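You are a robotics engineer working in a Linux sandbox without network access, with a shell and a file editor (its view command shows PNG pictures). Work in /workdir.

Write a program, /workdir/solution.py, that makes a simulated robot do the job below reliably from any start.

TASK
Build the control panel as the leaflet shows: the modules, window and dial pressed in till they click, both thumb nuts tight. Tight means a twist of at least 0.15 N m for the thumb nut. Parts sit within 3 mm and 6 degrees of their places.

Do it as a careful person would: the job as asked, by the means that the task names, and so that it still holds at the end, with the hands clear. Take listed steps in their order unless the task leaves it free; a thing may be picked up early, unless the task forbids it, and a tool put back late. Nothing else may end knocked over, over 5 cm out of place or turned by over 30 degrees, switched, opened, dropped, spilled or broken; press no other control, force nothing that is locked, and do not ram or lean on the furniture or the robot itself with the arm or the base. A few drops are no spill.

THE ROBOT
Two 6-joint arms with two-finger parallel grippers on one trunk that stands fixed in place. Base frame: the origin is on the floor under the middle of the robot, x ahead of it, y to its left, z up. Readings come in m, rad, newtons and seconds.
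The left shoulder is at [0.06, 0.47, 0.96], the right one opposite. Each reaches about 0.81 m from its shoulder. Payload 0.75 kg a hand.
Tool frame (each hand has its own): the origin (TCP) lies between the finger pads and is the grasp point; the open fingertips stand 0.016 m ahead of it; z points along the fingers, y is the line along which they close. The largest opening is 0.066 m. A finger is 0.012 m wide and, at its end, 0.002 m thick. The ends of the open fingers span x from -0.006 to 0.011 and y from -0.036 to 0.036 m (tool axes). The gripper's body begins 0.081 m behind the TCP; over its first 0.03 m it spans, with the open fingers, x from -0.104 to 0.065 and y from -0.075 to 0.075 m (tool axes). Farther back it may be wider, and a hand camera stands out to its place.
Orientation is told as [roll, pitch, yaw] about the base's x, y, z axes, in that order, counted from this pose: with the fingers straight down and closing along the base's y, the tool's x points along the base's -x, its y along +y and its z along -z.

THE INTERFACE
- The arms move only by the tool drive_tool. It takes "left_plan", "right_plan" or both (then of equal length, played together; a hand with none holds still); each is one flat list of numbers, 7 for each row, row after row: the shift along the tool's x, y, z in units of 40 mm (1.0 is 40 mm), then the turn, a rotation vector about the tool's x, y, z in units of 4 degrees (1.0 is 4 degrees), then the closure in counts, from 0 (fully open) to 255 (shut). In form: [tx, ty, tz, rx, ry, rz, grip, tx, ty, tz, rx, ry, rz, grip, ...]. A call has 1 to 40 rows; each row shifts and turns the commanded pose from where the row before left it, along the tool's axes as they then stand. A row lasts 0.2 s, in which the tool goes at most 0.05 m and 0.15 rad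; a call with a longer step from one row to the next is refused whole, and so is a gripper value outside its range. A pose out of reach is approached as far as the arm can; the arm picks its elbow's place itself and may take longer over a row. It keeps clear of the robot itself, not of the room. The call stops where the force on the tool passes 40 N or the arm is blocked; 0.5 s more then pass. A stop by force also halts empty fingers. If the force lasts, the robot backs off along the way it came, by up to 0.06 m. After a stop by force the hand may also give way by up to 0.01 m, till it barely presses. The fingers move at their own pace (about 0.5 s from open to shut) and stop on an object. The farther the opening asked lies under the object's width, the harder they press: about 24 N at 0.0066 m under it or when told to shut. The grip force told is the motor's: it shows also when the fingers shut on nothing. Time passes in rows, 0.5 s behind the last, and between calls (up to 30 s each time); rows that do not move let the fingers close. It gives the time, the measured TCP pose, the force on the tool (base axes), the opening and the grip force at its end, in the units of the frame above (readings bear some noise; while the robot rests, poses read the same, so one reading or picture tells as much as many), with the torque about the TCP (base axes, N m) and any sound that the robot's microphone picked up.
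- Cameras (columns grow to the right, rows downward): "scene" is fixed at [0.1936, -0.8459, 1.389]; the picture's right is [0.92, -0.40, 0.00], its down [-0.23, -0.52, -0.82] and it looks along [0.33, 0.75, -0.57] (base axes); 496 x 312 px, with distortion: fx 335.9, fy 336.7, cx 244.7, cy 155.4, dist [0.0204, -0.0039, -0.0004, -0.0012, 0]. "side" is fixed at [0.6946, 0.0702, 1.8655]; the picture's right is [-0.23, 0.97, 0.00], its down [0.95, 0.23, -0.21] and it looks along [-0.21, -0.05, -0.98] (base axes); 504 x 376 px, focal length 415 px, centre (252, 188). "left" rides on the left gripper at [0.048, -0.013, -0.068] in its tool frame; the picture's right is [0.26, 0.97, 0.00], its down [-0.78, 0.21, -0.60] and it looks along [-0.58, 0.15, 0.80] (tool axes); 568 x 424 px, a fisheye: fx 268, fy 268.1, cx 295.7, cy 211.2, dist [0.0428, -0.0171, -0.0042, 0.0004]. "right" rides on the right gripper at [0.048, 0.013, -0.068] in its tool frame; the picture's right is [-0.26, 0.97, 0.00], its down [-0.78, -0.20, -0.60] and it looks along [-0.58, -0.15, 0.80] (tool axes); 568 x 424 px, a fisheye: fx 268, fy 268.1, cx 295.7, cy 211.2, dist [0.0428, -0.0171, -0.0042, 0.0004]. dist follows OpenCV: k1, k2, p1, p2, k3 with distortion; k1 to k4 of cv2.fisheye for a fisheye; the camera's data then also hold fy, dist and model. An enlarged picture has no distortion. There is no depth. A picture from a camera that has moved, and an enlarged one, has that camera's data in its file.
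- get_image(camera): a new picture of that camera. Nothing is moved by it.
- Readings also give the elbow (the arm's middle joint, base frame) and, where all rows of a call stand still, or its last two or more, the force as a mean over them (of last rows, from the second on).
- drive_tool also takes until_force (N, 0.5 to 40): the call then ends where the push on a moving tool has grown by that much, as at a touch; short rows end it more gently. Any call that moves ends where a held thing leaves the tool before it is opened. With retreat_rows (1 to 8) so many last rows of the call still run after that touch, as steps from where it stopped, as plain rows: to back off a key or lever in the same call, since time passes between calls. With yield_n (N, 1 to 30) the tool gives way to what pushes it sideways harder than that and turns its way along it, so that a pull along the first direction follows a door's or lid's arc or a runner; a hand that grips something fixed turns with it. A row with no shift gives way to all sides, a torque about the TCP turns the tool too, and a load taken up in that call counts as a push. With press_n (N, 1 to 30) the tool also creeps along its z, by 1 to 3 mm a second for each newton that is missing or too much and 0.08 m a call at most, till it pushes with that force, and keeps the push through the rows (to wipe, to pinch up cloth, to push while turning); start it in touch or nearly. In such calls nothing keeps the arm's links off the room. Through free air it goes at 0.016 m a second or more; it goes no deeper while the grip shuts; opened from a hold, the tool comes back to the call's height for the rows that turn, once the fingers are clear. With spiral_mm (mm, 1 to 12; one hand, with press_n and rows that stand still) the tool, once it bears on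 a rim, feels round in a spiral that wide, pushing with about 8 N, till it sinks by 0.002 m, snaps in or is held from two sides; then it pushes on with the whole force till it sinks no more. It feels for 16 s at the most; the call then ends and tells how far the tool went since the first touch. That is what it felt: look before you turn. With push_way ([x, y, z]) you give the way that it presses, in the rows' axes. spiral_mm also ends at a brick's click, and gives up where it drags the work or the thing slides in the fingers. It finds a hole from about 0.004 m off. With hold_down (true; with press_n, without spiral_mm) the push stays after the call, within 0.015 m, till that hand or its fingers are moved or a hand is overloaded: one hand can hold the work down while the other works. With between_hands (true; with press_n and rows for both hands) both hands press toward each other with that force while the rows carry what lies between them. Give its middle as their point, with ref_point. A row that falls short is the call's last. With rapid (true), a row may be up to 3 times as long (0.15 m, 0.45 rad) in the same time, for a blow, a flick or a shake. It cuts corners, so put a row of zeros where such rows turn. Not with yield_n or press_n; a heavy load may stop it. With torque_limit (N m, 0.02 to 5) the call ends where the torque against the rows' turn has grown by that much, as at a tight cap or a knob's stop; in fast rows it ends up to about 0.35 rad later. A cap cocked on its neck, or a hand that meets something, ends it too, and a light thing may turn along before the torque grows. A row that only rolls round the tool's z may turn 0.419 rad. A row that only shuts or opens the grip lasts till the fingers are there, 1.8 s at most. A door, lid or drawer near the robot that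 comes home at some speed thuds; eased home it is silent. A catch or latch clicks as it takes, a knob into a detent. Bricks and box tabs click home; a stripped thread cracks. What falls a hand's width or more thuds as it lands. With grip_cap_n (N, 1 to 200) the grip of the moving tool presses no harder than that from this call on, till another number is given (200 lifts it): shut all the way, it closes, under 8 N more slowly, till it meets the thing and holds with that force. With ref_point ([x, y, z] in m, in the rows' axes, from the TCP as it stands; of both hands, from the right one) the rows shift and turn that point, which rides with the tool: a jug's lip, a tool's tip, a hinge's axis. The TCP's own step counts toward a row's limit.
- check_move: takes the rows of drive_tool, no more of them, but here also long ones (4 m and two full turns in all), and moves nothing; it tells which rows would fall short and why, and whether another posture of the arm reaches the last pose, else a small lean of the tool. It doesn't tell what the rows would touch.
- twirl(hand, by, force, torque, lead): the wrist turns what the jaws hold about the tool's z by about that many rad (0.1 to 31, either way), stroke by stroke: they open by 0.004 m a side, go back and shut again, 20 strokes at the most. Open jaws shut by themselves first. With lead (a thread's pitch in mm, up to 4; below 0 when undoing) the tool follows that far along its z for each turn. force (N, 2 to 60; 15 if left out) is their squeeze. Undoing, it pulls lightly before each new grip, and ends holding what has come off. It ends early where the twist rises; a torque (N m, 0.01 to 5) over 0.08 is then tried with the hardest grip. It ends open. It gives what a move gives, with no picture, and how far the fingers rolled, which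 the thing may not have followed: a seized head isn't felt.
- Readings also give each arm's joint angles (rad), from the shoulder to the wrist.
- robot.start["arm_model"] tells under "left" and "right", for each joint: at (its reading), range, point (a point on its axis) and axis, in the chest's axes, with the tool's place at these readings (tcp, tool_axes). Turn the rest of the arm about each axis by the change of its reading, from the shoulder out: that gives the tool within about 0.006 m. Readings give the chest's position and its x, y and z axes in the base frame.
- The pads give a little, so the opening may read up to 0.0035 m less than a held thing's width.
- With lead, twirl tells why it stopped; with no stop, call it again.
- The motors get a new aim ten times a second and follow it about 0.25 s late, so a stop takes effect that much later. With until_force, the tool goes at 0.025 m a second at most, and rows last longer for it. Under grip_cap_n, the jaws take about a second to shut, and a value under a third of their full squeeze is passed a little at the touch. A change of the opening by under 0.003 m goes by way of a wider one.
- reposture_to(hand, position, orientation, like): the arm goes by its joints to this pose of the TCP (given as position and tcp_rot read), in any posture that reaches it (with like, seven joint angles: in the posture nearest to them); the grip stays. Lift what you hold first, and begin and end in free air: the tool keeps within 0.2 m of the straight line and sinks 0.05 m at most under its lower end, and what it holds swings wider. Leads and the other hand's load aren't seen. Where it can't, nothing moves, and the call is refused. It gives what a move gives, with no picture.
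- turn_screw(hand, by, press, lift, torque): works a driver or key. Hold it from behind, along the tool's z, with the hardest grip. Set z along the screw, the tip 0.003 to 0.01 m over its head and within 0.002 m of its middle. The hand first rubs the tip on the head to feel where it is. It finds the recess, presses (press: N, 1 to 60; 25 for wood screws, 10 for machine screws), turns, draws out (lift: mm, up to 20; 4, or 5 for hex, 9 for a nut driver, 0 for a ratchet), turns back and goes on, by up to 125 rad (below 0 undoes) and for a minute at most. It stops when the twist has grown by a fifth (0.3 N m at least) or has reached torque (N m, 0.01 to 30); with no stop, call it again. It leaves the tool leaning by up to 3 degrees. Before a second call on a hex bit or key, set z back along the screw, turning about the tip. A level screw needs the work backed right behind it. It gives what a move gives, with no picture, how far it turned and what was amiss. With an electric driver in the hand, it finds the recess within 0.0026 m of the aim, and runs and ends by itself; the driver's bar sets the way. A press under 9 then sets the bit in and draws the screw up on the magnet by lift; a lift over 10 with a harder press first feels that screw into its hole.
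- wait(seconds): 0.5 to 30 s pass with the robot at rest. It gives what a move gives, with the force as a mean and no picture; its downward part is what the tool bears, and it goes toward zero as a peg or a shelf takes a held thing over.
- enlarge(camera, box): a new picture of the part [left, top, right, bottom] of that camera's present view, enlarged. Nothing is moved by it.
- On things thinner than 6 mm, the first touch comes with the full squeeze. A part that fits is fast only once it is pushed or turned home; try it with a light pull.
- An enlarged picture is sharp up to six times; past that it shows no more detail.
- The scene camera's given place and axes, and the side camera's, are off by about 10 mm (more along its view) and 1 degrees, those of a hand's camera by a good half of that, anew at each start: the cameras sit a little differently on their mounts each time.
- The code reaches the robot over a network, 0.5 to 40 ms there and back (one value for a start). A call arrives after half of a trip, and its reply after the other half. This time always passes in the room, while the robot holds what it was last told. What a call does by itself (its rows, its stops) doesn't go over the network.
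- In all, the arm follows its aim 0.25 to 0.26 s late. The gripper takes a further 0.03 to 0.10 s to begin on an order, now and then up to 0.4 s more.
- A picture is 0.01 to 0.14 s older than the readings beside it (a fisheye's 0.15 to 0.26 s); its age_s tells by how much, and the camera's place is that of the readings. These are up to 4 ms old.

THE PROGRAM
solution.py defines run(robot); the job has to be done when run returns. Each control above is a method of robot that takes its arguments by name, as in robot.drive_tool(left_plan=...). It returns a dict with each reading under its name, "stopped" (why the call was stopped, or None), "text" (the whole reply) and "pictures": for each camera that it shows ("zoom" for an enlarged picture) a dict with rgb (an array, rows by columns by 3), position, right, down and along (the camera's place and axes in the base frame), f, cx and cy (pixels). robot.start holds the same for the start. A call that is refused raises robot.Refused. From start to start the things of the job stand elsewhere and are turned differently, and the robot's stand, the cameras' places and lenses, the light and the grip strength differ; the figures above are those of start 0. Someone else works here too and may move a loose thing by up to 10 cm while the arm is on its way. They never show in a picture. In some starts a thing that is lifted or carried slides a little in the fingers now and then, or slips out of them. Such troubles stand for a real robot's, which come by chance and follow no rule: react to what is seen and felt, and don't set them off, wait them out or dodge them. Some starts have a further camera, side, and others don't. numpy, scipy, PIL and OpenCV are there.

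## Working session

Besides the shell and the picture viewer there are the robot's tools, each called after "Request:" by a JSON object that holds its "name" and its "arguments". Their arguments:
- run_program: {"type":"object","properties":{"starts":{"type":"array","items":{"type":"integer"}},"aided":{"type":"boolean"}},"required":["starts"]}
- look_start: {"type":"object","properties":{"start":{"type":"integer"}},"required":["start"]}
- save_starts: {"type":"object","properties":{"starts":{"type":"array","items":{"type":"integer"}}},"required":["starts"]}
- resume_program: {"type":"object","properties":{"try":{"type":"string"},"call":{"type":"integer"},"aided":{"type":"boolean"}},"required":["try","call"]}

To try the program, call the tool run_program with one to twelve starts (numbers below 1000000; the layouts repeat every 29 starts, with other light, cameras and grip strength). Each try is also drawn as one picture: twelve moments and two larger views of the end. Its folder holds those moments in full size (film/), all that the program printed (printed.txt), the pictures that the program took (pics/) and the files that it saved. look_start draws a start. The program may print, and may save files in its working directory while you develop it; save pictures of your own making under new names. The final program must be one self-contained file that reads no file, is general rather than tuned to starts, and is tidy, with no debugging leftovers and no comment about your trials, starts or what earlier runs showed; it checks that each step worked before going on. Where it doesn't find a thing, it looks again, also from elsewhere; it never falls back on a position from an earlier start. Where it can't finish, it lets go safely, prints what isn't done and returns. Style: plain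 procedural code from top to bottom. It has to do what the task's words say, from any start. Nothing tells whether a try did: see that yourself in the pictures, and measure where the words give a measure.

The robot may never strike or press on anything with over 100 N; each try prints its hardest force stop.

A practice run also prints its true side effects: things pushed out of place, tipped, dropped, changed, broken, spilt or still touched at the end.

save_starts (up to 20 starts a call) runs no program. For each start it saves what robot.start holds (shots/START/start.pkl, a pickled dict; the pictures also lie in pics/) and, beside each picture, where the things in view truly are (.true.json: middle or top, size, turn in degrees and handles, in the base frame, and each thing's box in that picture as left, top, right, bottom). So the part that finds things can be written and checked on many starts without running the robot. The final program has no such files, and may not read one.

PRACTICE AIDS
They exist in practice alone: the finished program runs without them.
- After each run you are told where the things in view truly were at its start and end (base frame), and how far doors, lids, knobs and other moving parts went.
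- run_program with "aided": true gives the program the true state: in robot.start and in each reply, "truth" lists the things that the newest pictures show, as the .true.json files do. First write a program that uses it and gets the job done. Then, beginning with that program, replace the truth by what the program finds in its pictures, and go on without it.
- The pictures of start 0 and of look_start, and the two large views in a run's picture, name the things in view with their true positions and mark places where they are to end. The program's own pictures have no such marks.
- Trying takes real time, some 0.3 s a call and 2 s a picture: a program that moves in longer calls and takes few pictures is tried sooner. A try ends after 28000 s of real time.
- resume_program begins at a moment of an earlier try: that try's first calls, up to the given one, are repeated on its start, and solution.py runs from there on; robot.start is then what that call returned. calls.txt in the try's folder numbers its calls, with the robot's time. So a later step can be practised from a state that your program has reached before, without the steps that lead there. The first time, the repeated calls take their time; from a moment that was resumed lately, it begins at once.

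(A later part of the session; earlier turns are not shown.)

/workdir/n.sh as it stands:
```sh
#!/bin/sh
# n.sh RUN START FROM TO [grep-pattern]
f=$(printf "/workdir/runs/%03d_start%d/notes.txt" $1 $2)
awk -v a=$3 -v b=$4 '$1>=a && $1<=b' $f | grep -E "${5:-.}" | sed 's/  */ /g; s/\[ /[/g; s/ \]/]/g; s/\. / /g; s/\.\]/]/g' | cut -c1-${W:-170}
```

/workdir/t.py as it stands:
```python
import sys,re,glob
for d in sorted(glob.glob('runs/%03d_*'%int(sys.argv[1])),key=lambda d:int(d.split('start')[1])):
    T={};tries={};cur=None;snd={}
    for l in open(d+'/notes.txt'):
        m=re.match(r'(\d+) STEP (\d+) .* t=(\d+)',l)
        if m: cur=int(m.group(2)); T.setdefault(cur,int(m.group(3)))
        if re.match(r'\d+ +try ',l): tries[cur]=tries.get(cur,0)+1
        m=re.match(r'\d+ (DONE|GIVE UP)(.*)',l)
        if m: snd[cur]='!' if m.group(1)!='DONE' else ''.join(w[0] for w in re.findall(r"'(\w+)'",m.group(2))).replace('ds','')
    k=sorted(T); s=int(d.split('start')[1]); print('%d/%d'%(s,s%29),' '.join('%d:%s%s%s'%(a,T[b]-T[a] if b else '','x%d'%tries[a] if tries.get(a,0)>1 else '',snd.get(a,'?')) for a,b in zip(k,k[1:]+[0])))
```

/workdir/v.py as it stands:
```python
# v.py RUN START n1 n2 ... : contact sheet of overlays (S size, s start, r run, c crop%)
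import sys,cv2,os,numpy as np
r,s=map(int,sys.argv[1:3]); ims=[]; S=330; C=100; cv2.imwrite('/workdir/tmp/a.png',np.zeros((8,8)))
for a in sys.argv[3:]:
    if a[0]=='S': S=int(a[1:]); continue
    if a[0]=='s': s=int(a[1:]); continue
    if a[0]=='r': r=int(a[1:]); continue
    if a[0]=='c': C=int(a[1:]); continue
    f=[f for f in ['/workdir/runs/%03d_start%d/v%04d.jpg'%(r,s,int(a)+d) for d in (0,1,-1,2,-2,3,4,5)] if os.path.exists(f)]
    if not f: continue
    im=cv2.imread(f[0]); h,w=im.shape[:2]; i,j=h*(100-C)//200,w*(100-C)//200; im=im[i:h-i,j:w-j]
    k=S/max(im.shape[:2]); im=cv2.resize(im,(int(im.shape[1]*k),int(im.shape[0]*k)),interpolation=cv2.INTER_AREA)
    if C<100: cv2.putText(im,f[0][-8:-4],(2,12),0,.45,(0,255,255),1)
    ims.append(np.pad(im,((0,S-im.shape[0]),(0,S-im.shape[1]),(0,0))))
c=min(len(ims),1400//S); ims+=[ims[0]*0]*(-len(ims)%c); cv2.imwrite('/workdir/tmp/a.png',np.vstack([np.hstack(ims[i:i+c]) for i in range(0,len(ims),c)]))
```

```bash
cd /workdir; cat src/40_arms.py src/75_nuts.py src/80_job.py
```

```text
# ---------------------------------------------------------------- the arms

JOINTS = [0, 1, 3, 4, 5, 6]
TOOL_DOWN = np.diag([-1.0, 1.0, -1.0])
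TOOL_LENGTH = 0.2
ARM_LENGTH = 0.606
HAND_RADIUS = 0.135
FULL_GAP = 0.066
STIFFNESS = np.array([70, 220, 200, 50, 60, 20])
# How far a joint's command has to lead it to turn it backward, and forward; and how that grows with the reach.
LAG = np.array([[-4.8, -7, -18, -2.5, -3, -4], [5, 6, -2.5, 1.5, 0.8, 4.5]]) * 1e-3
LAG_BY_REACH = np.array([[0, -59, 0, 0, 0, 0], [0, -29, 0, 0, 0, 0]]) * 1e-3


def chain(arm, angles):
    """The tool's pose at these joint angles, and its derivative by them."""
    pose, axes, points = np.eye(4), [], []
    for axis, point, angle in zip(arm["axes"], arm["points"], angles - arm["at"]):
        axes.append(pose[:3, :3] @ axis)
        points.append(carry(pose, point))
        rotation = turn(axis * angle)
        pose = pose @ frame(rotation, point - rotation @ point)
    pose = pose @ arm["tool"]
    return pose, np.hstack([np.cross(axes, pose[:3, 3] - points), axes]).T


def solve(arm, pose, angles):
    """The joint angles near the given ones that bring the tool to the pose."""
    for _ in range(8):
        reached, slope = chain(arm, angles)
        step = np.linalg.solve(slope.T @ slope + 1e-6 * np.eye(6), slope.T @ difference(pose, reached))
        angles = angles + step / max(1, np.abs(step).max() / 0.4)
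        if np.abs(step).max() < 2e-3:
            break
    return angles


def take_readings(arm, reply):
    name = arm["name"]
    rotation = Rotation.from_euler("xyz", reply[name + "_tcp_rot"]).as_matrix() @ TOOL_DOWN
    arm["read"] = frame(rotation, reply[name + "_position"])
    arm["angles"] = solve(arm, arm["read"], np.array(reply[name + "_joint angles"])[JOINTS])
    arm["gap"] = reply[name + "_finger_gap"]
    arm["sounds"] += re.findall("snap|pop", str(reply.get("heard")))


def make_arm(robot, name):
    model = robot.start["arm_model"][name]
    chest = frame(np.transpose(robot.start["chest axes"]), robot.start["chest position"])
    arm = {"robot": robot, "name": name, "grip": 0, "lag": np.zeros(6), "in step": False, "sounds": [],
           "errors": np.zeros(12), "white": np.full(3, 4.8), "rack": frame(None, 9 * X),
           "at": np.array(model["at"])[JOINTS], "points": carry(chest, np.array(model["point"])[JOINTS]),
           "axes": unit(np.array(model["axis"])[JOINTS] @ chest[:3, :3].T),
           "tool": chest @ frame(turn(turn_vector(np.transpose(model["tool_axes"]))), model["tcp"])}
    arm["shoulder"] = arm["points"][1]
    take_readings(arm, robot.start)
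    arm["lens"] = robot.start["pictures"][name]
    arm["mount"] = inverse(arm["read"]) @ picture_pose(arm["lens"])
    return arm


def tool_pose(arm):
    """Where the tool truly is, allowing for the joints' zero errors."""
    return chain(arm, arm["angles"] + arm["errors"][:6])[0]


def drive(arm, aims, rest=0, **options):
    """Commands the joint angles in aims one row each, then rests for so many rows."""
    last, plan = chain(arm, arm["angles"] + arm["lag"])[0], []
    for angles in aims:
        pose = chain(arm, angles)[0]
        step = inverse(last) @ pose
        shift, vector = step[:3, 3], turn_vector(step[:3, :3])
        count = int(max(np.linalg.norm(shift) / 0.049, np.linalg.norm(vector) / (0.44 if "rapid" in options else 0.148))) + 1
        for k in range(count):
            plan += [*(turn(-vector * k / count) @ shift / count / 0.04), *(vector / count / (4 * DEG)), arm["grip"]]
        last = pose
    plan += [0, 0, 0, 0, 0, 0, arm["grip"]] * rest
    aim = aims[-1] if len(aims) else arm["angles"] + arm["lag"]
    for first in range(0, len(plan), 280):
        rows = [float(number) for number in plan[first:first + 280]]
        reply = arm["robot"].drive_tool(**{arm["name"] + "_plan": rows}, **options)
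        take_readings(arm, reply)
        arm["lag"] = aim - arm["angles"]
        if reply["stopped"]:
            arm["lag"], arm["in step"] = np.zeros(6), False
            raise RuntimeError(reply["stopped"])
        if "out of reach" in reply["text"]:
            arm["lag"], arm["in step"] = np.clip(arm["lag"], *(LAG + 0.5 * LAG_BY_REACH)), False
            raise RuntimeError(f"the {arm['name']} arm falls short")
    return reply


def get_in_step(arm):
    """Commands outright the pose that the rows should add up to, since their sum drifts and a stop cuts it short."""
    aim = arm["angles"] + arm["lag"]
    pose = chain(arm, aim)[0]
    with suppress(arm["robot"].Refused):
        take_readings(arm, arm["robot"].reposture_to(
            hand=arm["name"], position=pose[:3, 3].tolist(), like=np.insert(aim, 2, 0).tolist(),
            orientation=Rotation.from_matrix(pose[:3, :3] @ TOOL_DOWN).as_euler("xyz").tolist()))
        arm["lag"], arm["in step"] = aim - arm["angles"], True


def toward_shoulder(arm, point):
    return unit((arm["shoulder"] - point) * [1, 1, 0])


def lean_and_twist(arm, pose):
    """The tool's lean from the upright, and its roll from having the camera toward the shoulder."""
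    axis = np.cross(-Z, pose[:3, 2])
    lean = unit(axis) * np.arctan2(np.linalg.norm(axis), -pose[2, 2])
    side = turn(-lean) @ pose[:3, 0]
    inward = arm["shoulder"] - carry(pose, -TOOL_LENGTH * Z)
    return lean, np.arctan2(inward[0] * side[1] - inward[1] * side[0], inward[:2] @ side[:2])


def posed(arm, place, lean, twist):
    leaning = turn(lean)
    inward = arm["shoulder"] - place - TOOL_LENGTH * leaning[:, 2]
    return frame(leaning @ turn(Z * (np.arctan2(-inward[1], -inward[0]) + twist)) @ TOOL_DOWN, place)


def from_rack(arm, tools, shifts=0.0):
    """The level way from the rack beside the bench to the body of the hand."""
    body = carry(inverse(arm["rack"]), tools[..., :3, 3] - 0.11 * tools[..., :3, 2] + shifts)
    return np.minimum(body[..., :2], -1e-6) @ arm["rack"][:3, :2].T


def between(arm, start, end, pace=1.0):
    """The poses of a straight move, one for each row, bent where it would overstretch the arm or near the rack."""
    ends = [np.hstack([pose[:3, 3], *lean_and_twist(arm, pose)]) for pose in (start, end)]
    change = ends[1] - ends[0]
    angle = max(np.linalg.norm(change[3:]), np.linalg.norm(difference(end, start)[3:]))
    count = int(max(np.linalg.norm(change[:3]) / 0.04, angle / 0.13) / pace) + 1
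    for state in np.linspace(*ends, count + 1)[1:]:
        pose = posed(arm, state[:3], state[3:6], state[6])
        away = from_rack(arm, pose)
        pose = shifted(pose, unit(away) * max(0, HAND_RADIUS - np.linalg.norm(away)))
        wrist = carry(pose, -TOOL_LENGTH * Z) - arm["shoulder"]
        yield shifted(pose, unit(wrist) * min(0, ARM_LENGTH - 0.007 - np.linalg.norm(wrist)))


def play_of(arm, pose):
    return LAG + LAG_BY_REACH * np.linalg.norm((carry(pose, -0.15 * Z) - arm["shoulder"])[:2])


def push(arm, targets, rest=0, **options):
    """Leads the tool through (pose, force) pairs, one a row.

    Each joint's command leads it by enough to overcome its friction, and to press with the force by its softness.
    """
    angles, before, lag, aims = arm["angles"] + arm["errors"][:6], arm["angles"], arm["lag"], []
    for pose, force in targets:
        angles = solve(arm, pose, angles)
        aim = angles - arm["errors"][:6] + force @ chain(arm, angles)[1][:3] / STIFFNESS
        before, lag = aim, np.clip(lag + 8 * (aim - before), *play_of(arm, pose))
        aims.append(aim + lag)
    return drive(arm, aims, rest, **options)


def move(arm, *poses, pace=1.0, rest=0):
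    """Takes the tool along straight lines through the poses."""
    if not arm["in step"]:
        get_in_step(arm)
    legs = zip((tool_pose(arm), *poses), poses)
    push(arm, [(pose, np.zeros(3)) for start, end in legs for pose in between(arm, start, end, pace)], rest)


def steer(arm, shift, yaw):
    """Shifts and turns the tool a little. The arm only sinks; the wrist, which has the least friction, does the rest."""
    tool, slope = chain(arm, arm["angles"] + arm["errors"][:6])
    along = tool[:3, 2]
    swing = np.cross(along, shift - Z * (shift @ along) / along[2]) / TOOL_LENGTH
    swing += along * (yaw - swing[2]) * along[2]
    drive(arm, [arm["angles"] + arm["lag"] + np.linalg.solve(slope, np.r_[shift, swing])])


def set_gap(arm, gap):
    """Sets the opening that the next rows ask for."""
    arm["grip"] = float(np.clip(255 * (1 - gap / FULL_GAP), 0, 255))


# ---------------------------------------------------------------- the thumb nuts

STROKE = 2.75
PITCH = MM / (2 * np.pi)
UPRIGHT_SPAN = 0.565
TIGHT = 0.18
# A nut runs free for at least so many long turns of the wrist. From there on they are short.
FREE_RUN = 42


def on_axis(arm, axis, twist, spot):
    """The tool's pose with a spot of its own at that point of the nut's axis, and as upright as the reach allows."""
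    outward = (axis - arm["shoulder"]) * [1, 1, 0]
    lean = np.cross(-Z, unit(outward)) * max(0, np.linalg.norm(outward) - UPRIGHT_SPAN - 3 * MM) / TOOL_LENGTH
    pose = posed(arm, axis, lean, twist)
    return shifted(pose, axis - carry(pose, spot))


def grip_nut(bench, arm, nut):
    """Looks where the nut is now, and shuts the fingers high on its knurl. Gives the point of its axis between them."""
    view = look(arm, middle_of(nut), 0.035)
    score, pose = recognise(view, nut, [frame(None, nut["pose"][:3, 3] + z * MM * Z) for z in (0, -3, 3)], 9)
    note(" nut", score, pose[:3, 3] / MM, (pose[2, 3] - bench["things"][0]["pose"][2, 3]) / MM - 33)
    show(view, NUT, pose, (), score)
    if score < 0.5:
        raise RuntimeError("the thumb nut can't be made out on its stud")
    place_panel(bench, shifted(bench["things"][0]["pose"], (pose[:3, 3] - nut["pose"][:3, 3]) * [1, 1, 0]))
    nut["pose"] = shifted(pose, max(0, bench["things"][0]["pose"][2, 3] + 33 * MM - pose[2, 3]) * Z)
    axis = middle_of(nut) + 4 * MM * Z
    approach(arm, on_axis(arm, axis, STROKE, PAD - MM * X), 0.8)
    set_gap(arm, 0)
    drive(arm, [], 3)
    if abs(arm["gap"] - 21 * MM) > 3 * MM:
        raise RuntimeError("the fingers missed the thumb nut")
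    return axis


def is_tight(torques):
    """Whether three of the torques exceed the wrist's friction, which the free run shows, by a tight nut's twist."""
    return len(torques) > FREE_RUN and sum(torques[FREE_RUN:] - np.median(torques[:FREE_RUN]) > TIGHT) >= 3


def turn_nut(arm, axis, torques):
    """One stroke of the wrist, pressing down so that the panel stays put. It ends early if the fingers slide off.

    Adds the torques that it reads, and gives the twist that it ends at.
    """
    spot = carry(inverse(tool_pose(arm)), axis) * X + PAD * Z
    start, twist, gripping = carry(tool_pose(arm), spot), STROKE, True
    while gripping and twist > -STROKE and not is_tight(torques):
        steps, press = ([0.265, 0.53, 0.795], 4) if len(torques) < FREE_RUN else ([0.2], 10)
        twists = np.maximum(twist - np.array(steps), -STROKE)
        reply = push(arm, [(on_axis(arm, start + PITCH * (twist - STROKE) * Z, twist, spot), -press * Z) for twist in twists],
                     rapid=True)
        twist, drift = twists[-1], (carry(tool_pose(arm), spot) - axis) / MM
        gripping = drift[2] > -4.5 and np.hypot(*drift[:2]) < 7
        torques.append(-arm["read"][:3, 2] @ reply[arm["name"] + "_torque"] * gripping)
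        note("  turn", twist, drift, -arm["read"][:3, 2] @ reply[arm["name"] + "_torque"], arm["gap"] / MM, len(torques))
    return twist


def screw_down(bench, nut):
    """Runs the nut down its stud stroke by stroke, till the wrist feels that it is tight."""
    arm = min(bench["arms"], key=lambda arm: np.linalg.norm(middle_of(nut) - arm["shoulder"]))
    gap, torques = opening(22 * MM, 7), nut.setdefault("torques", [])
    set_gap(arm, gap)
    travel(bench, arm, on_axis(arm, middle_of(nut) + 0.025 * Z, STROKE, PAD))
    try:
        for _ in range(16):
            axis = grip_nut(bench, arm, nut)
            twist = turn_nut(arm, axis, torques)
            if is_tight(torques):
                return
            relax(arm)
            set_gap(arm, gap)
            drive(arm, [], 2)
            get_in_step(arm)
            twists = np.linspace(twist, STROKE, 3 + int((STROKE - twist) / 0.38))
            push(arm, [(on_axis(arm, axis + 5 * MM * Z, twist, PAD), np.zeros(3)) for twist in twists], 2, rapid=True)
        raise RuntimeError("the thumb nut doesn't get tight")
    finally:
        release(bench, arm, gap)


# ---------------------------------------------------------------- sliding the panel into reach

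def dragged(pose, stud, shifts):
    """The panel's poses on the way, as one stud is drawn along by each of the shifts and the far end trails it."""
    lever, ways = pose[:3, :3] @ stud, np.linspace(0, shifts, 20, axis=1)
    off = np.arctan2(np.cross(lever, shifts)[:, 2], shifts @ lever)[:, None]
    yaws = off - 2 * np.arctan(np.tan(off / 2) * np.exp(-np.linalg.norm(ways, axis=2) / 0.31))
    turns = Rotation.from_rotvec(yaws.reshape(-1, 1) * Z).as_matrix().reshape(*yaws.shape, 3, 3)
    poses = np.tile(pose, (*yaws.shape, 1, 1))
    poses[..., :3, :3] = turns @ pose[:3, :3]
    poses[..., :3, 3] += lever + ways - turns @ lever
    return poses


def nut_on(bench, stud):
    spot = carry(bench["things"][0]["pose"], stud + 42 * MM * Z)
    return next((nut for nut in things_named(bench, "thumb nut") if is_near(nut, spot, 0.012)), None)


def best_slide(bench, stud, places, leeway):
    """The slide by this stud that brings the places best into reach: its gain, its poses, and the parts in its way."""
    pose, station = bench["things"][0]["pose"], bench["station"]
    x, y = np.mgrid[-0.252:0.253:0.009, -0.15:0.031:0.005].reshape(2, -1)
    shifts = np.vstack([np.zeros(3), np.c_[x, y, 0 * x] @ station[:3, :3].T])
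    paths = dragged(pose, stud, shifts)
    parts = [thing for thing in bench["things"] if thing["seat"] is None and thing["pose"] is not None and not is_large(thing)]
    middles = (np.reshape([middle_of(part) for part in parts], (-1, 3)) - paths[..., None, :3, 3]) @ paths[..., :3, :3]
    gaps = np.linalg.norm(np.maximum(np.abs(middles[..., :2]) - HOUSING["size"][:2] / 2, 0), axis=-1).min(1)
    in_way = gaps < np.minimum(gaps[0] - MM, [part["model"]["radius"] + 0.01 for part in parts])
    spots = np.vstack([stud, np.array(places) * MM]) @ paths[:, -1, :3, :3].transpose(0, 2, 1) + paths[:, -1, None, :3, 3]
    spans = np.array([np.linalg.norm((spots - arm["shoulder"])[..., :2], axis=2) for arm in bench["arms"]])
    handle = np.maximum(spans[:, :1, 0], spans[:, :, 0]).min(0)
    costs = ((np.maximum(spans.min(0)[:, 1:] - UPRIGHT_SPAN, 0) / leeway) ** 2).mean(1)
    costs += (paths[:, -1, :3, 0] @ station[:3, 1] / 0.3) ** 4 + np.linalg.norm(shifts, axis=1) / 0.2 + 0.4 * in_way.sum(1)
    costs[1:] += (np.maximum(handle[1:] - 0.66, 0) / 0.03) ** 4
    heights = height_map(bench, [thing for thing in bench["things"] if thing["seat"] is not None or not is_large(thing)])
    room = cv2.distanceTransform((np.abs(heights - station[2, 3]) < MM).astype(np.uint8), cv2.DIST_L2, 3) * CELL
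    border = rim(HOUSING["solids"][0]["section"], 4 * MM)[0]
    for i in np.argsort(costs):
        margins = room[cells(border @ paths[i, :, :3, :3].transpose(0, 2, 1) + paths[i, :, None, :3, 3])]
        if (margins >= np.minimum(margins[0] - MM, 6 * MM)).all():
            return {"gain": costs[0] - costs[i], "stud": stud, "path": paths[i],
                    "in way": [part for part, blocking in zip(parts, in_way[i]) if blocking]}


def slide_panel(bench, stud, end):
    """Grips the stud, or the nut that sits loose on it, and slides the panel along by it."""
    housing, nut = bench["things"][0], nut_on(bench, stud)
    shift = (carry(end, stud) - carry(housing["pose"], stud)) * [1, 1, 0]
    housing["pinches"] = [(stud / MM + 45 * Z, ANY_WAY, 22, 0) if nut else (stud / MM + 40 * Z, ANY_WAY, 6, 0)]
    onward = np.array([strain(arm, shifted(housing["pose"], shift) @ grips_of(housing)[0]) for arm in bench["arms"]])
    choice = best_grip(bench, housing, onward, danger_zones(height_map(bench, [housing, nut])))
    if choice["cost"] >= 80:
        raise RuntimeError("the stud is out of reach")
    arm = choice["arm"]
    note(" slide panel", arm["name"], choice["cost"], stud[0], shift / MM, difference(end, housing["pose"]) / U)
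    grasp(bench, housing, choice)
    start = tool_pose(arm)
    try:
        move(arm, shifted(start, shift), pace=0.15)
        for force in (1.5, 3, 4.5, 6):
            miss = (shift - difference(tool_pose(arm), start)[:3]) * [1, 1, 0]
            if np.linalg.norm(miss) > 3 * MM:
                push(arm, [(shifted(start, shift), force * unit(miss))], 2)
    finally:
        shift = difference(tool_pose(arm), start)[:3] * [1, 1, 0]
        place_panel(bench, dragged(housing["pose"], stud, shift[None])[0, -1])
        if nut:
            nut["pose"] = shifted(nut["pose"], shift)
        release(bench, arm, choice["gap"])
    find_panel(bench)
    note(" slid panel", shift / MM, difference(end, housing["pose"]) / U)


def bring_into_reach(bench, places, leeway):
    """Slides the panel till these places on it are handy, after clearing its way."""
    studs = [np.array([x, y, 0]) * MM for x, y in POST_SPOTS]
    studs = [stud for stud in studs if not nut_on(bench, stud) or nut_on(bench, stud)["seat"] is None]
    unfitted = [thing for thing in bench["things"] if thing["seat"] is None and thing["name"] != "thumb nut"]
    if not studs or any(thing["pose"] is not None and is_on_panel(bench, thing) and is_large(thing) for thing in unfitted):
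        return
    for _ in range(5):
        slide = max((best_slide(bench, stud, places, leeway) for stud in studs), key=lambda slide: slide["gain"])
        if slide["gain"] < 0.15:
            break
        bench["lane"] = slide["path"]
        for part in slide["in way"]:
            find(bench, part)
            put_aside(bench, part)
        if not slide["in way"]:
            slide_panel(bench, slide["stud"], slide["path"][-1])
    bench["lane"] = []


# ---------------------------------------------------------------- the job

def is_seated(bench, thing, seat):
    """Whether the part, which has just been looked at, is in its seat; a nut may still be up its stud."""
    if np.linalg.norm(difference(thing["pose"], bench["things"][0]["pose"] @ seat)[:3]) > 0.03:
        return False
    if is_large(thing):
        off = inverse(bench["things"][0]["pose"] @ seat) @ thing["pose"]
        note(" seated?", difference(off, np.eye(4)) / U)
        return abs(yaw_of(off)) < 10 * DEG and np.abs(carry(off, thing["model"]["corners"][::2])[:, 2]).max() < 5 * MM
    view = look(nearest_arm(bench, middle_of(thing)), middle_of(thing), 0.14)
    if not sight_panel(bench, view):
        find_panel(bench)
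    goal = min(goals_of(bench, thing, seat), key=lambda goal: np.linalg.norm(difference(thing["pose"], goal)[3:]))
    if thing["name"] == "thumb nut":
        goal = shifted(goal, np.clip(thing["pose"][2, 3] - goal[2, 3], 0, 6 * MM) * Z)
    sight, miss = unit(middle_of(thing) - view["pose"][:3, 3]), middle_of(thing) - carry(goal, thing["model"]["middle"])
    angles = np.abs(difference(thing["pose"], goal)[3:]) / DEG
    note(" seated?", miss / MM, angles)
    return (np.linalg.norm(miss - 0.55 * (miss @ sight) * sight) < 3 * MM and np.hypot(*angles[:2]) < 8
            and (angles[2] < 4.5 or len(thing["alike"]) >= 24))


def press_home(bench, thing):
    """Presses the part while a click is missing, and again as long as that makes a sound."""
    for _ in range(3):
        heard = len(bench["sounds"])
        if thing["name"] in CLICKING and clicks_missing(bench):
            tap(bench, thing)
        if len(bench["sounds"]) == heard:
            break


def mend_pops(bench, spot):
    """If a fitted part has been heard to pop out, presses the ones that lie open, the nearest to the spot first."""
    covered = panel_top(bench)["model"] is FASCIA
    fitted = [thing for thing in bench["things"] if thing["seat"] is not None and (thing["model"] is SELECTOR or not covered)]
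    for thing in sorted(fitted, key=lambda thing: np.linalg.norm(middle_of(thing) - spot)) * 2:
        try:
            press_home(bench, thing)
        except RuntimeError as trouble:
            recover(bench, trouble)


def is_done(bench, thing, seat):
    """Looks for the part, and if it is in its seat, makes it fast. Tells whether that has come about."""
    name, sounds = thing["name"], bench["sounds"]
    if has_clicked(bench) or name == "dial" and sounds[1:2] == ["snap"]:
        return True
    find(bench, thing)
    if name == "dial" and "pop" in sounds:
        # The selector switch can't be pressed home through the dial.
        sounds.remove("due")
        try:
            if clicks_missing(bench) and is_on_panel(bench, thing):
                put_aside(bench, thing)
            mend_pops(bench, middle_of(thing))
            sounds.clear()
        finally:
            sounds.insert(0, "due")
        find(bench, thing)
    if not is_seated(bench, thing, seat):
        return False
    if name == "thumb nut":
        screw_down(bench, thing)
    press_home(bench, thing)
    return name not in CLICKING or "snap" in sounds


def recover(bench, trouble):
    note("TROUBLE", str(trouble)[:150])
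    with suppress(RuntimeError):
        let_go(bench)
        if "panel" in str(trouble):
            find_panel(bench)


def fit_part(bench, steps):
    """Does the first of these steps of the leaflet, looking and trying again till it is done."""
    name, place = steps[0]
    later = [place for name, place in steps if name != "thumb nut"]
    seat = frame(None, np.array(place) * MM)
    spot = carry(bench["things"][0]["pose"], seat[:3, 3])
    loose = [thing for thing in things_named(bench, name) if thing["seat"] is None]
    thing = min(loose, key=lambda t: 9 if t["pose"] is None else np.linalg.norm(middle_of(t) - spot))
    bench["sounds"][:] = ["due"] * (name in CLICKING)
    for attempt in range(12):
        try:
            note("STEP", 19 - len(steps), name, attempt, "call", calls(bench))
            if name == "thumb nut":
                bring_into_reach(bench, [place, *later], [0.008] + [1 if steps[1][0] == name else 0.05] * len(later))
            elif name == "selector switch" or attempt > 2 and name != "circuit board":
                bring_into_reach(bench, later, [0.06 / np.clip(attempt - 2, 1, 4)] + [0.06] * len(later[1:]))
            if is_done(bench, thing, seat):
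                break
            carry_toward_seat(bench, thing, seat)
        except RuntimeError as trouble:
            recover(bench, trouble)
    else:
        raise LookupError(f"the {name} doesn't get into its seat")
    thing["seat"] = seat
    place_panel(bench, panel_top(bench)["pose"] @ inverse(panel_top(bench)["seat"]))
    if name not in ("dial", "window"):
        mend_pops(bench, spot)
    note("DONE", name, bench["sounds"])


def run(robot):
    robot = Log(robot)
    bench = take_stock(robot)
    find_front(bench)
    # The nut on the robot's left comes first, since there is more room to slide the panel to the right.
    nuts = iter(sorted(POST_SPOTS, key=lambda spot: -spot[0] * bench["things"][0]["pose"][1, 0]))
    steps = [(name, (*next(nuts), place[2]) if name == "thumb nut" else place) for name, place in STEPS]
    for number in ONLY:
        try:
            fit_part(bench, steps[number:])
        except LookupError as trouble:
            note("GIVE UP", trouble)
            if number == 0 or robot.last["time"] > 1500:
                break
    for arm in bench["arms"]:
        park(arm)
```

```bash
cd /workdir; cat dev/nuts.py; python3 dev/nuts.py 34 79 115 2>&1 | head -80
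```

```text
# nt.py RUN [starts]: nut strokes
import sys,glob,re
for d in sorted(glob.glob('/workdir/runs/%03d_*'%int(sys.argv[1]))):
    if sys.argv[2:] and d.split('start')[1] not in sys.argv[2:]: continue
    s=''; T=[]; n=0
    for l in open(d+'/notes.txt'):
        w=l.replace('[',' ').replace(']',' ').split()
        if len(w)<2: continue
        if w[1]=='nut': s+=' %.1f'%(float(w[5])-780); n+=1
        if w[1]=='turn': T.append(float(w[6])); tw=float(w[2])
        if w[1]=='TROUBLE' and n: s+=' !'+w[0]
        if w[1] in('DONE','GIVE') and 'nut' in l:
            print(d[-7:],n,s,'| tw %.1f med %.2f'%(tw,sorted(T)[len(T)//2]) if T else '',T[-7:]); s=''; T=[]; n=0
tart115 17  11.8 11.1 10.5 9.5 8.4 7.4 6.4 5.8 5.6 5.7 5.7 5.8 5.7 5.5 6.2 5.8 !529 5.8 | tw 2.5 med 0.14 [0.18, 0.25, 0.15, 0.49, 0.29, 0.26, 0.33]
start79 15  7.3 6.6 5.6 4.7 3.9 2.8 2.1 1.7 1.1 1.4 1.4 1.6 1.1 1.3 1.4 | tw 2.4 med 0.14 [0.25, 0.47, 0.06, 0.27, -0.06, 0.03, 0.31]
```

```bash
cd /workdir; python3 dev/nuts.py 34 2>&1 | cut -c1-220; grep -E "turn| nut " runs/034_start115/notes.txt | sed -n '40,140p' | cut -c1-90
```

```text
tart103 14  8.9 7.7 7.2 5.9 5.1 4.4 3.7 3.0 3.0 2.3 2.8 2.6 2.7 2.8 | tw 2.5 med 0.13 [0.27, 0.17, 0.43, 0.13, 0.31, 0.06, 0.44]
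tart107 8  4.2 3.6 2.8 2.0 1.0 0.1 -0.8 -1.5 | tw 1.8 med 0.11 [0.12, 0.13, 0.34, 0.22, 0.09, 0.43, 0.37]
tart111 11  4.4 3.9 3.0 2.3 1.4 0.4 -0.5 -1.1 -1.2 -1.1 -1.2 | tw 2.5 med 0.13 [0.14, 0.42, 0.35, 0.21, 0.19, 0.28, 0.35]
tart115 17  11.8 11.1 10.5 9.5 8.4 7.4 6.4 5.8 5.6 5.7 5.7 5.8 5.7 5.5 6.2 5.8 !529 5.8 | tw 2.5 med 0.14 [0.18, 0.25, 0.15, 0.49, 0.29, 0.26, 0.33]
start58 7  7.7 6.7 5.7 4.8 3.3 3.0 2.0 | tw -2.8 med 0.16 [0.16, 0.18, 0.16, 0.29, 0.41, 0.48, 0.48]
start62 9  6.9 6.2 5.1 4.9 3.6 2.7 1.9 1.2 1.3 | tw 2.5 med 0.16 [0.26, 0.16, 0.18, 0.36, 0.4, 0.44, 0.35]
start68 8  9.0 8.3 7.3 6.5 5.7 5.0 3.8 3.2 | tw 2.4 med 0.12 [0.18, 0.12, 0.21, 0.33, 0.41, 0.1, 0.33]
start72 8  11.4 10.6 9.6 8.7 8.0 6.8 5.7 5.4 | tw 2.4 med 0.12 [0.13, 0.22, 0.32, 0.28, 0.14, 0.36, 0.44]
start75 9  6.9 6.1 5.3 4.2 3.7 2.5 1.7 1.1 1.0 | tw 2.5 med 0.11 [0.23, 0.09, 0.31, 0.28, 0.12, 0.42, 0.33]
start79 15  7.3 6.6 5.6 4.7 3.9 2.8 2.1 1.7 1.1 1.4 1.4 1.6 1.1 1.3 1.4 | tw 2.4 med 0.14 [0.25, 0.47, 0.06, 0.27, -0.06, 0.03, 0.31]
start89 9  10.2 9.0 8.2 7.3 6.6 5.6 4.8 4.0 3.8 | tw 2.1 med 0.12 [0.13, 0.28, 0.44, 0.23, 0.15, 0.24, 0.37]
start91 10  6.9 6.3 5.2 4.7 3.4 2.8 1.6 1.1 1.0 1.0 | tw 2.4 med 0.14 [0.15, 0.41, 0.34, 0.26, 0.18, 0.43, 0.43]
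362   turn -1.23 [-0.2 0.6 -1.7] 0.09 20.70 26
363   turn -2.02 [ 0.1 0.4 -1.8] 0.06 20.70 27
364   turn -2.75 [ 0.3 0.4 -2. ] 0.17 20.70 28
369  nut 0.81 [555.3 319.6 788.4] 1.13
373   turn 1.96 [-0.2 -0.6 -1.2] 0.14 20.10 29
374   turn 1.16 [-0.6 -0.3 -1.5] 0.14 20.00 30
375   turn 0.37 [-0.7 0.2 -1.7] 0.16 20.00 31
376   turn -0.43 [-0.5 0.8 -1.9] 0.10 20.00 32
377   turn -1.23 [ 0.1 0.8 -2. ] 0.11 20.00 33
378   turn -2.02 [ 0.2 0.9 -2.1] 0.13 20.00 34
379   turn -2.75 [ 0.9 0.4 -2.7] 0.09 20.00 35
384  nut 0.80 [554.6 319.5 787.4] 0.20
387   turn 1.96 [-0.3 -0.1 -0.1] 0.14 20.60 36
388   turn 1.16 [-0.5 0.2 -0.1] 0.08 20.60 37
389   turn 0.37 [-0.8 0.4 -0.4] 0.18 20.60 38
390   turn -0.43 [ 0.4 0.4 -1.5] 0.15 20.20 39
391   turn -1.23 [ 0.1 0.3 -1.4] 0.10 20.10 40
392   turn -2.02 [ 0.1 0.3 -1.7] 0.06 20.10 41
393   turn -2.75 [-0.2 0.5 -2.2] 0.14 20.10 42
398  nut 0.80 [554.8 319.4 786.4] -0.81
402   turn 2.55 [ 0. -0.2 -3.1] 0.08 20.30 43
403   turn 2.35 [-0.2 -0.4 -3.4] 0.17 19.90 44
404   turn 2.15 [-0.5 -0.4 -3.4] 0.20 19.90 45
405   turn 1.95 [-0.7 -0.3 -3.5] 0.17 19.90 46
406   turn 1.75 [-1. -0.3 -3.5] 0.16 19.90 47
407   turn 1.55 [-1.2 -0.2 -3.5] 0.13 19.90 48
408   turn 1.35 [-1.3 -0. -3.6] 0.12 19.90 49
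409   turn 1.15 [-1.5 0. -3.6] 0.11 19.90 50
410   turn 0.95 [-1.7 0.2 -3.7] 0.14 19.90 51
411   turn 0.75 [-1.8 0.4 -3.8] 0.11 19.90 52
412   turn 0.55 [-2. 0.5 -3.9] 0.13 19.90 53
413   turn 0.35 [-2.1 0.7 -3.9] 0.15 19.90 54
414   turn 0.15 [-2.2 0.9 -4. ] 0.12 19.90 55
415   turn -0.05 [-2.1 0.8 -4. ] 0.08 19.90 56
416   turn -0.25 [-2. 0.9 -4.1] 0.12 19.90 57
417   turn -0.45 [-2. 1. -4.1] 0.14 19.90 58
418   turn -0.65 [-1.8 1.2 -4.2] 0.16 19.90 59
419   turn -0.85 [-1.6 1.3 -4.2] 0.16 19.90 60
420   turn -1.05 [-1.5 1.4 -4.3] 0.16 19.90 61
421   turn -1.25 [-1.3 1.4 -4.4] 0.18 19.90 62
422   turn -1.45 [-1. 1.4 -4.5] 0.17 19.90 63
423   turn -1.65 [-0.8 1.3 -4.6] 0.18 19.90 64
428  nut 0.79 [553.6 319.6 785.8] -1.47
432   turn 2.55 [ 0. -0.1 -1. ] 0.24 20.30 65
433   turn 2.35 [-0.6 0.1 -2.9] 0.29 20.30 66
434   turn 2.15 [-0.7 0.2 -3.4] 0.33 20.30 67
435   turn 1.95 [-1. 1.1 -5.4] 0.32 21.10 68
440  nut 0.81 [553. 319.4 785.6] -1.65
443   turn 2.55 [-0.2 0.8 -3.6] 0.20 21.00 69
444   turn 2.35 [-1. 1.8 -6.1] 0.15 20.80 70
449  nut 0.81 [553.1 319.6 785.7] -1.55
452   turn 2.55 [-0.2 -0.1 -3.2] 0.27 20.90 71
453   turn 2.35 [-0.7 0.9 -5.2] 0.13 20.60 72
458  nut 0.82 [552.8 319.5 785.7] -1.50
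464   turn 2.55 [-0.1 0.3 -2.1] 0.21 21.00 73
465   turn 2.35 [-0.7 1. -4.8] 0.17 20.90 74
470  nut 0.81 [552.8 319.4 785.8] -1.40
476   turn 2.55 [ 0.1 -0.6 -3.1] 0.15 21.00 75
477   turn 2.35 [-0.7 0.1 -5. ] 0.16 20.80 76
482  nut 0.82 [552.4 319.1 785.7] -1.55
487   turn 2.55 [ 0.1 -0.7 -2.8] 0.29 20.80 77
488   turn 2.35 [-0.3 -0.4 -4.8] 0.09 20.70 78
493  nut 0.84 [551.5 319. 785.5] -1.72
497   turn 2.55 [-0.7 0.2 -3.8] 0.27 21.00 79
498   turn 2.35 [-1.4 1.2 -6.4] 0.19 21.00 80
503  nut 0.83 [551. 318.7 786.2] -1.09
507   turn 2.55 [ 1.1 -0.4 -0.4] 0.38 20.20 81
508   turn 2.35 [ 0.7 -2.4 -2. ] 0.18 20.50 82
509   turn 2.15 [-0.1 -3.8 -2.9] 0.25 20.10 83
510   turn 1.95 [-2.1 -6. -3.6] 0.15 17.20 84
511   turn 1.75 [-3.7 -7.3 -3.8] 0.49 15.70 85
516  nut 0.84 [548.7 321.6 785.8] -1.42
521   turn 2.55 [-0.5 0.7 -3.4] 0.29 20.40 86
522   turn 2.35 [-0.9 1.4 -5.7] 0.26 20.70 87
529 TROUBLE the thumb nut doesn't get tight
529 STEP 15 thumb nut 3 call 529 t=671 cpu=74
532  examine thumb nut left 0.89 [-1.3 0.2 -1.4] tilt 0.20 foot 33.54
536  nut 0.81 [548.6 321.3 785.8] -1.24
539   turn 2.55 [-0.4 0.3 -1.9] 0.33 20.60 88
542 DONE thumb nut []
```

```bash
cd /workdir; python3 t.py 34 | cut -c1-260; for s in 103 107; do echo == $s; awk '/STEP 13/{f=1} /DONE light/{f=0} f' runs/034_start$s/notes.txt | grep -E "STEP|down|try|TROUBLE|truth|seated" | cut -c1-120 | head -50; done
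```

```text
58/0 0:151x5 1:165 13:54x4 14:53 15:313 17:89 18:
62/4 0:92 1:94 13:39x2 14:60 15:266 17:77 18:
68/10 0:55 1:75 13:41 14:46 15:213 17:102 18:!
72/14 0:266x4 1:151 13:37x2 14:97x2 15:277 17:127x2 18:
75/17 0:56 1:73 13:99x4 14:56 15:261 17:324x2! 18:
79/21 0:58 1:36 13:61x4 14:58 15:305 17:99 18:x2
89/2 0:80 1:119 13:65 14:52 15:286 17:82 18:x13
91/4 0:59 1:132x2 13:90x6 14:65 15:277 17:429! 18:
103/16 0:59 1:40 13:31 14:83 15:298 17:103 18:
107/20 0:85 1:80x2 13:54x4 14:57 15:294 17:87 18:
111/24 0:58 1:79ps 13:61x4 14:58 15:266 17:92 18:ps
115/28 0:58 1:33 13:30 14:93 15:327 17:86 18:x3
== 103
166 STEP 13 light ring 0 call 166 t=244 cpu=59
183   down 0 [-0.5 -0. 1. ]
184   down 0 [-0.4 0.4 0.1]
185   down 0 [-0.7 0.6 -1. ]
186   down 0 [-0.6 0.6 -1.1]
187   down 0 [-0.3 0.8 -3.8]
188   down 0 [-0.5 0.8 -5. ]
188  try light ring 0 0 lean 9 -4.99 []
192 STEP 13 light ring 1 call 192 t=273 cpu=61
196  seated? [ 0.4 0.1 -0.2] [0.1 0.1 2.2]
== 107
214 STEP 13 light ring 0 call 214 t=315 cpu=64
234   down 0 [-0.2 -0. 3.7]
235   down 0 [ 0.5 -0.5 4. ]
235  try light ring 0 0 lean 20 4.02 []
239   down 0 [-0.8 1. 2.2]
240   down 0 [-1.2 0.7 1.5]
241   down 0 [-2. 0.8 0.4]
242   down 0 [-1.5 0.8 0.1]
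243   down 0 [-1. 0.6 -0.5]
244   down 0 [-1. 0.7 -0.7]
244  try light ring 1.70 0 lean 20 -0.72 []
251   down 0 [ 0. -2.3 4.1]
252   down 0 [ 0.3 -2.3 4.3]
252  try light ring -1.70 0 lean 20 4.30 []
259   down 0 [-0.2 -0.3 3.7]
260   down 0 [-1. 0.3 1.4]
261   down 0 [-1.4 0.9 0.2]
262   down 0 [-0.1 0.3 -1.1]
263   down 0 [-0. 0.5 -3.3]
264   down 0 [-0.2 0.5 -4.9]
264  try light ring 0 0 lean 20 -4.94 []
268 STEP 13 light ring 1 call 268 t=367 cpu=65
272  seated? [0.1 0.4 0.4] [0.2 0.5 7.5]
```

```bash
cd /workdir; awk '/STEP 18/{f=1} f' runs/034_start89/notes.txt | grep -vE "approach|down" | cut -c1-130 | head -70; echo; awk '/STEP 0 /{f=1} /DONE circ/{f=0} f' runs/034_start72/notes.txt | grep -vE "approach|down" | cut -c1-130 | head -70
```

```text
627 STEP 18 window 0 call 627 t=830 cpu=86
676  search window 2.47 [ 597.9 -404.7 760.2]
679  examine window right 0.90 [ 0.4 -1.2 -2.4] tilt 5.02 foot -1.00
679  plan right 8.33 lean 5.02 width 32.00 stretch 528.95
682  hover 0.86 [-0.8 0.3 0. -0.4 1.1 0. ]
686  gap 31.00 32.00
688  hold 0.71 [ 1. 0.2 0.9 -0.9 1.3 0.1]
688  hold 0.71 [ 1. 0.2 0.9 -0.9 1.3 0.1]
688  seat cost 1000.00 detour 8.29
691  hold 0.71 [-0.7 0. 0.2 -0.3 0.5 0.1]
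691  hold 0.71 [-0.7 0. 0.2 -0.3 0.5 0.1]
696 STEP 18 window 1 call 696 t=909 cpu=92
699  examine window right 0.86 [ 0. -0.3 -0.9] tilt 4.43 foot -1.41
699  plan right 5.31 lean 25.75 width 32.00 stretch 533.46
702  hover 0.91 [ 2.5 -0.2 -0.7 -1.4 3.6 -0. ]
705  gap 30.90 32.00
707  hold 0.70 [ 3.3 0.5 0.1 -1.8 3. -0.3]
707  hold 0.73 [-3.8 0.2 6.5 -0.3 1.8 0.1]
707  seat cost 1000.00 detour 9.46
710  hold 0.80 [-0.4 0.4 -1.5 -0.8 1.2 0. ]
715 STEP 18 window 2 call 715 t=931 cpu=93
718  examine window right 0.86 [-2.7 -1.2 2.3] tilt 4.06 foot 1.85
718  plan right 5.47 lean 27.48 width 32.00 stretch 559.00
721  hover 0.92 [ 3.4 0.4 -3.3 -3.5 -0.3 -0.6]
724  gap 30.90 32.00
726  hold 0.73 [ 2.3 0.2 -1.5 -0.6 2.5 -0. ]
726  seat cost 10.83 detour 9.50
729  hold 0.79 [ 0.3 -0.1 0.4 0.5 -1.6 0.2]
730  panel 0.99 [0.7 0.8 0.3 0. 0.1 0.2]
745  try window 0 0 lean 29 -1.31 ['due']
758  try window 1.70 0 lean 29 -1.48 ['due']
772  try window -1.70 0 lean 29 -0.43 ['due']
776  hold 0.80 [ 0.3 -0.1 -0.4 0.4 1.7 0.1]
777  panel 0.95 [-1.9 -2.1 -0.3 -0. 0.3 -0. ]
789  try window 0 0 lean 27 -1.33 ['due']
801  try window 0.80 1.70 lean 27 -0.56 ['due']
811  try window 0.80 -1.70 lean 27 -0.11 ['due']
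830  try window 3.30 0 lean 27 -1.23 ['due']
834  hold 0.82 [ 0.6 -0.1 -0.5 0.3 1.6 0.1]
835  panel 0.95 [-3. -3.7 -0.1 -0. 0.4 -0.1]
849  try window -1 1.70 lean 25 -1.18 ['due']
864  try window -1 -1.70 lean 25 -0.99 ['due']
874  try window -3.30 0 lean 25 -0.36 ['due']
887  try window 2.60 1.70 lean 25 0.07 ['due']
901  try window 2.60 -1.70 lean 25 0.07 ['due']
902 TROUBLE the window doesn't go into its seat
911 STEP 18 window 3 call 911 t=1197 cpu=96
914  examine window right 0.86 [-2.1 0.7 1.1] tilt 4.04 foot 1.88
914  plan right 5.32 lean 32.76 width 32.00 stretch 360.16
917  hover 0.91 [ 1.1 -0.8 -4.4 -2.7 0.8 -0.5]
920  gap 31.00 32.00
922  hold 0.84 [-0.3 0.1 -0.8 -0.3 0.2 0.2]
922  seat cost 2.71 detour 8.84
925  hold 0.80 [ 1.9 -0.1 1. -0.2 1.3 0.3]
926  panel 0.99 [ 1.5 -0.5 0.2 0. 0.1 0.5]
933    TEXT heard: snap
933  try window 0 0 lean 28 -2.82 ['due', 'snap']
937 STEP 18 window 4 call 937 t=1228 cpu=98
937 DONE window ['due', 'snap']

82 STEP 0 circuit board 0 call 82 t=144 cpu=52
85  examine circuit board right 0.92 [ 0. -0.4 0.1] tilt 0.47 foot 8.62
85  plan right 4.17 lean 20.36 width 19.70 stretch 487.58
87  astray [25. 27.3 3.9 -0.5 0.8 0.2]
90  panel 0.82 [ 2.2 2.1 0.9 -0.1 -0.4 0.1]
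93  hover 0.89 [ 1.2 2.1 2.1 0.3 -0. -0.2]
95  gap 18.20 19.70
97  hold 0.86 [ 8.1 0.5 8.5 -0.2 10.1 -0.8]
97  seat cost 2.20 detour 7.50
100  hold 0.78 [ 5.4 2.4 4.3 -1.9 9.4 -2.1]
116  try circuit board 0 0 lean 39 -11.46 []
137  try circuit board 0.80 1.70 lean 39 -11.28 []
167  try circuit board 0.80 -1.70 lean 39 -13.53 []
171    TRUE circuit board [ 10.3 -59.1] foot 0.00 yaw 23.00 tilt 11 housing [0.623, -0.023] -98.00
171 STEP 0 circuit board 1 call 171 t=266 cpu=54
174  examine circuit board right 0.37 [-5.1 9.5 2.3] tilt 17.44 foot -25.89
177  examine circuit board right 0.29 [ 2.2 -0.8 -8.5] tilt 10.81 foot -8.08
180  examine circuit board right 0.44 [-0.1 -0.8 -5.8] tilt 23.47 foot -45.93
183  examine circuit board right 0.30 [1.3 0.8 6. ] tilt 6.49 foot 14.94
189  search circuit board 1.57 [577.5 -11.4 761.5]
192  examine circuit board right 0.92 [-8. -7.2 18.3] tilt 11.08 foot -0.73
192  seated? [ -0.2 -17.2 9.6 10.3 -2.8 15.5]
192  plan right 4.97 lean 32.97 width 19.70 stretch 548.57
195  hover 0.88 [ 0.9 0.2 0.8 0.1 -0. 0.2]
197  gap 17.90 19.70
199  hold 0.82 [-1.2 -0.4 0.8 0.5 -0.6 0.8]
199  seat cost 2.40 detour 7.99
202  hold 0.80 [ 0. 0.2 -0.3 -0.1 -0.1 -0.2]
207 STEP 0 circuit board 2 call 207 t=326 cpu=69
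210  examine circuit board right 0.92 [-0.1 -0.1 0.5] tilt 0.30 foot 8.86
210  plan right 4.96 lean 20.16 width 19.70 stretch 452.10
212  astray [30.6 28.5 4.2 -0.7 0.8 0.3]
215  panel 0.13 [ 8.9 6.2 7.4 0.1 0. -2.3]
215  panel 0.48 [36.9 5.3 0.4 -0.3 -0.3 -6.3]
215 TROUBLE the panel isn't where it was
218  panel 0.17 [12.9 6.4 9.8 -0. -0. -0.5]
218  panel 0.45 [36.1 6.3 4.2 -0.3 -0.1 -5.8]
221  panel 0.77 [-1.8 -3. 0.9 -0.3 -0.2 0.9]
221 STEP 0 circuit board 3 call 221 t=344 cpu=72
224  examine circuit board right 0.92 [-0.1 -0.1 -0.1] tilt 0.29 foot 8.73
224  plan right 8.35 lean 40.01 width 19.70 stretch 433.96
227  panel 0.64 [ 0.8 2.3 -0.4 0. -0.1 -0.2]
227  panel 0.64 [ 0.9 2.4 -0.6 -0. -0.1 -0.3]
230  hover 0.92 [ 0.9 1. 0.4 0.2 -0.1 0. ]
232  gap 18.30 19.70
234  hold 0.89 [ 0.2 -0.1 0.2 0.2 0.4 -0.2]
234  seat cost 4.78 detour 11.50
237  hold 0.88 [-0.2 -0.1 0.1 0.1 -0.2 -0.1]
260  try circuit board 0 0 lean 39 -20.90 []
264    TRUE circuit board [0. 0.] foot 8.00 yaw 0.00 tilt 0 housing [0.615, -0.024] -94.00
264 STEP 0 circuit board 4 call 264 t=403 cpu=75
267  examine circuit board right 0.87 [-6.4 1.1 -0.8] tilt 0.38 foot 7.97
267  seated? [ 3.8 -7.2 0.1 0.3 -0.1 5. ]
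```

```bash
cd /workdir; W=130 ./n.sh 34 89 730 790; python3 v.py 34 89 729 776 834 925
```

```text
730 panel 0.99 [0.7 0.8 0.3 0 0.1 0.2]
731 approach [0.1 1.5 -0.1] 0.09 [6 -5 -17 3 4 -1]
732 approach [1.2 0.8 1.8] 0.06 [5 -6 -18 8 1 -6]
733 approach [0.5 0.5 1.8] -0.08 [5 -12 -23 -1 2 6]
734 approach [-0.3 -0.3 -1.5] -0.13 [4 -24 -13 0 -3 6]
735 down 0 [0.7 0.6 4.2]
736 down 0 [0.8 1.1 6.8]
737 down 1 [1 -1.4 3.3]
738 down 0 [0.4 -0.4 3.1]
739 down 1 [-0.6 -0.6 -0.6]
740 down 0 [-0.5 -0.5 -0.5]
741 down 1 [-0.5 0.3 -1.3]
742 down 0 [-0.6 0.3 -1.2]
743 down 1 [-0.5 0.2 -1.3]
744 down 2 [-0.3 0.4 -1.4]
745 down 3 [0.6 0.1 -1.3]
745 try window 0 0 lean 29 -1.31 ['due']
748 approach [1.2 2.4 1.8] -0.11 [-2 -6 -20 -1 1 4]
749 approach [-0.2 1.8 0.2] -0.14 [8 -11 -21 -3 -4 9]
750 approach [-2.5 0.5 -0.1] 0.12 [8 -12 -15 8 1 5]
751 approach [0.1 -0.7 0.8] 0.23 [8 -7 -29 2 16 9]
752 down 0 [-2.9 -0.9 0.5]
753 down 0 [-1.9 0.3 0.2]
754 down 0 [-1.2 0.4 -0.6]
755 down 0 [-1.1 0.3 -1]
756 down 1 [-1.3 -0.4 -0.9]
757 down 2 [-1 -0.3 -1.2]
758 down 3 [-0.7 -1.1 -1.5]
758 try window 1.70 0 lean 29 -1.48 ['due']
761 approach [-0 1.2 0] 0.01 [6 -3 -20 1 9 3]
762 approach [1 0.8 1.7] 0.09 [5 -4 -22 6 6 -2]
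763 approach [1.1 -0 1.9] -0.08 [4 -6 -37 -5 14 13]
764 approach [1.2 0.3 1.2] -0.19 [-6 -5 -36 -4 11 13]
765 approach [-0.8 -0.3 0.1] -0.16 [-5 -15 -13 -4 -5 9]
766 down 0 [2.2 1.2 1]
767 down 0 [3.3 1.2 0.8]
768 down 0 [3.5 1.6 0.1]
769 down 0 [3.1 1.3 -0.2]
770 down 1 [3.4 0.8 -0.1]
771 down 2 [2.5 0.3 -0.2]
772 down 3 [3 0.8 -0.4]
772 try window -1.70 0 lean 29 -0.43 ['due']
776 hold 0.80 [0.3 -0.1 -0.4 0.4 1.7 0.1]
777 panel 0.95 [-1.9 -2.1 -0.3 -0 0.3 -0]
778 approach [-0.2 1.1 0.9] 0.08 [6 -6 -18 2 10 1]
779 approach [-0.1 1.2 1.4] 0.03 [6 -7 -15 8 5 -2]
780 approach [0.3 0.3 1.8] 0.09 [6 -7 -17 10 5 -4]
781 approach [-0.9 0.4 0.5] -0.15 [6 -12 -19 -3 5 11]
782 approach [-0.5 0.8 0.3] 0.01 [6 -15 -10 7 -3 3]
783 down 0 [-0.1 0.1 0.5]
784 down 0 [0.3 0.3 0.4]
785 down 0 [0.5 0.8 -0.4]
786 down 0 [0.6 1.2 -0.7]
787 down 1 [0.4 0.7 -0.9]
788 down 2 [0.3 0.9 -0.9]
789 down 3 [0.3 0 -1.3]
789 try window 0 0 lean 27 -1.33 ['due'][ WARN:0@0.006] global loadsave.cpp:1063 imwrite_ Unsupported depth image for selected encoder is fallbacked to CV_8U.
```

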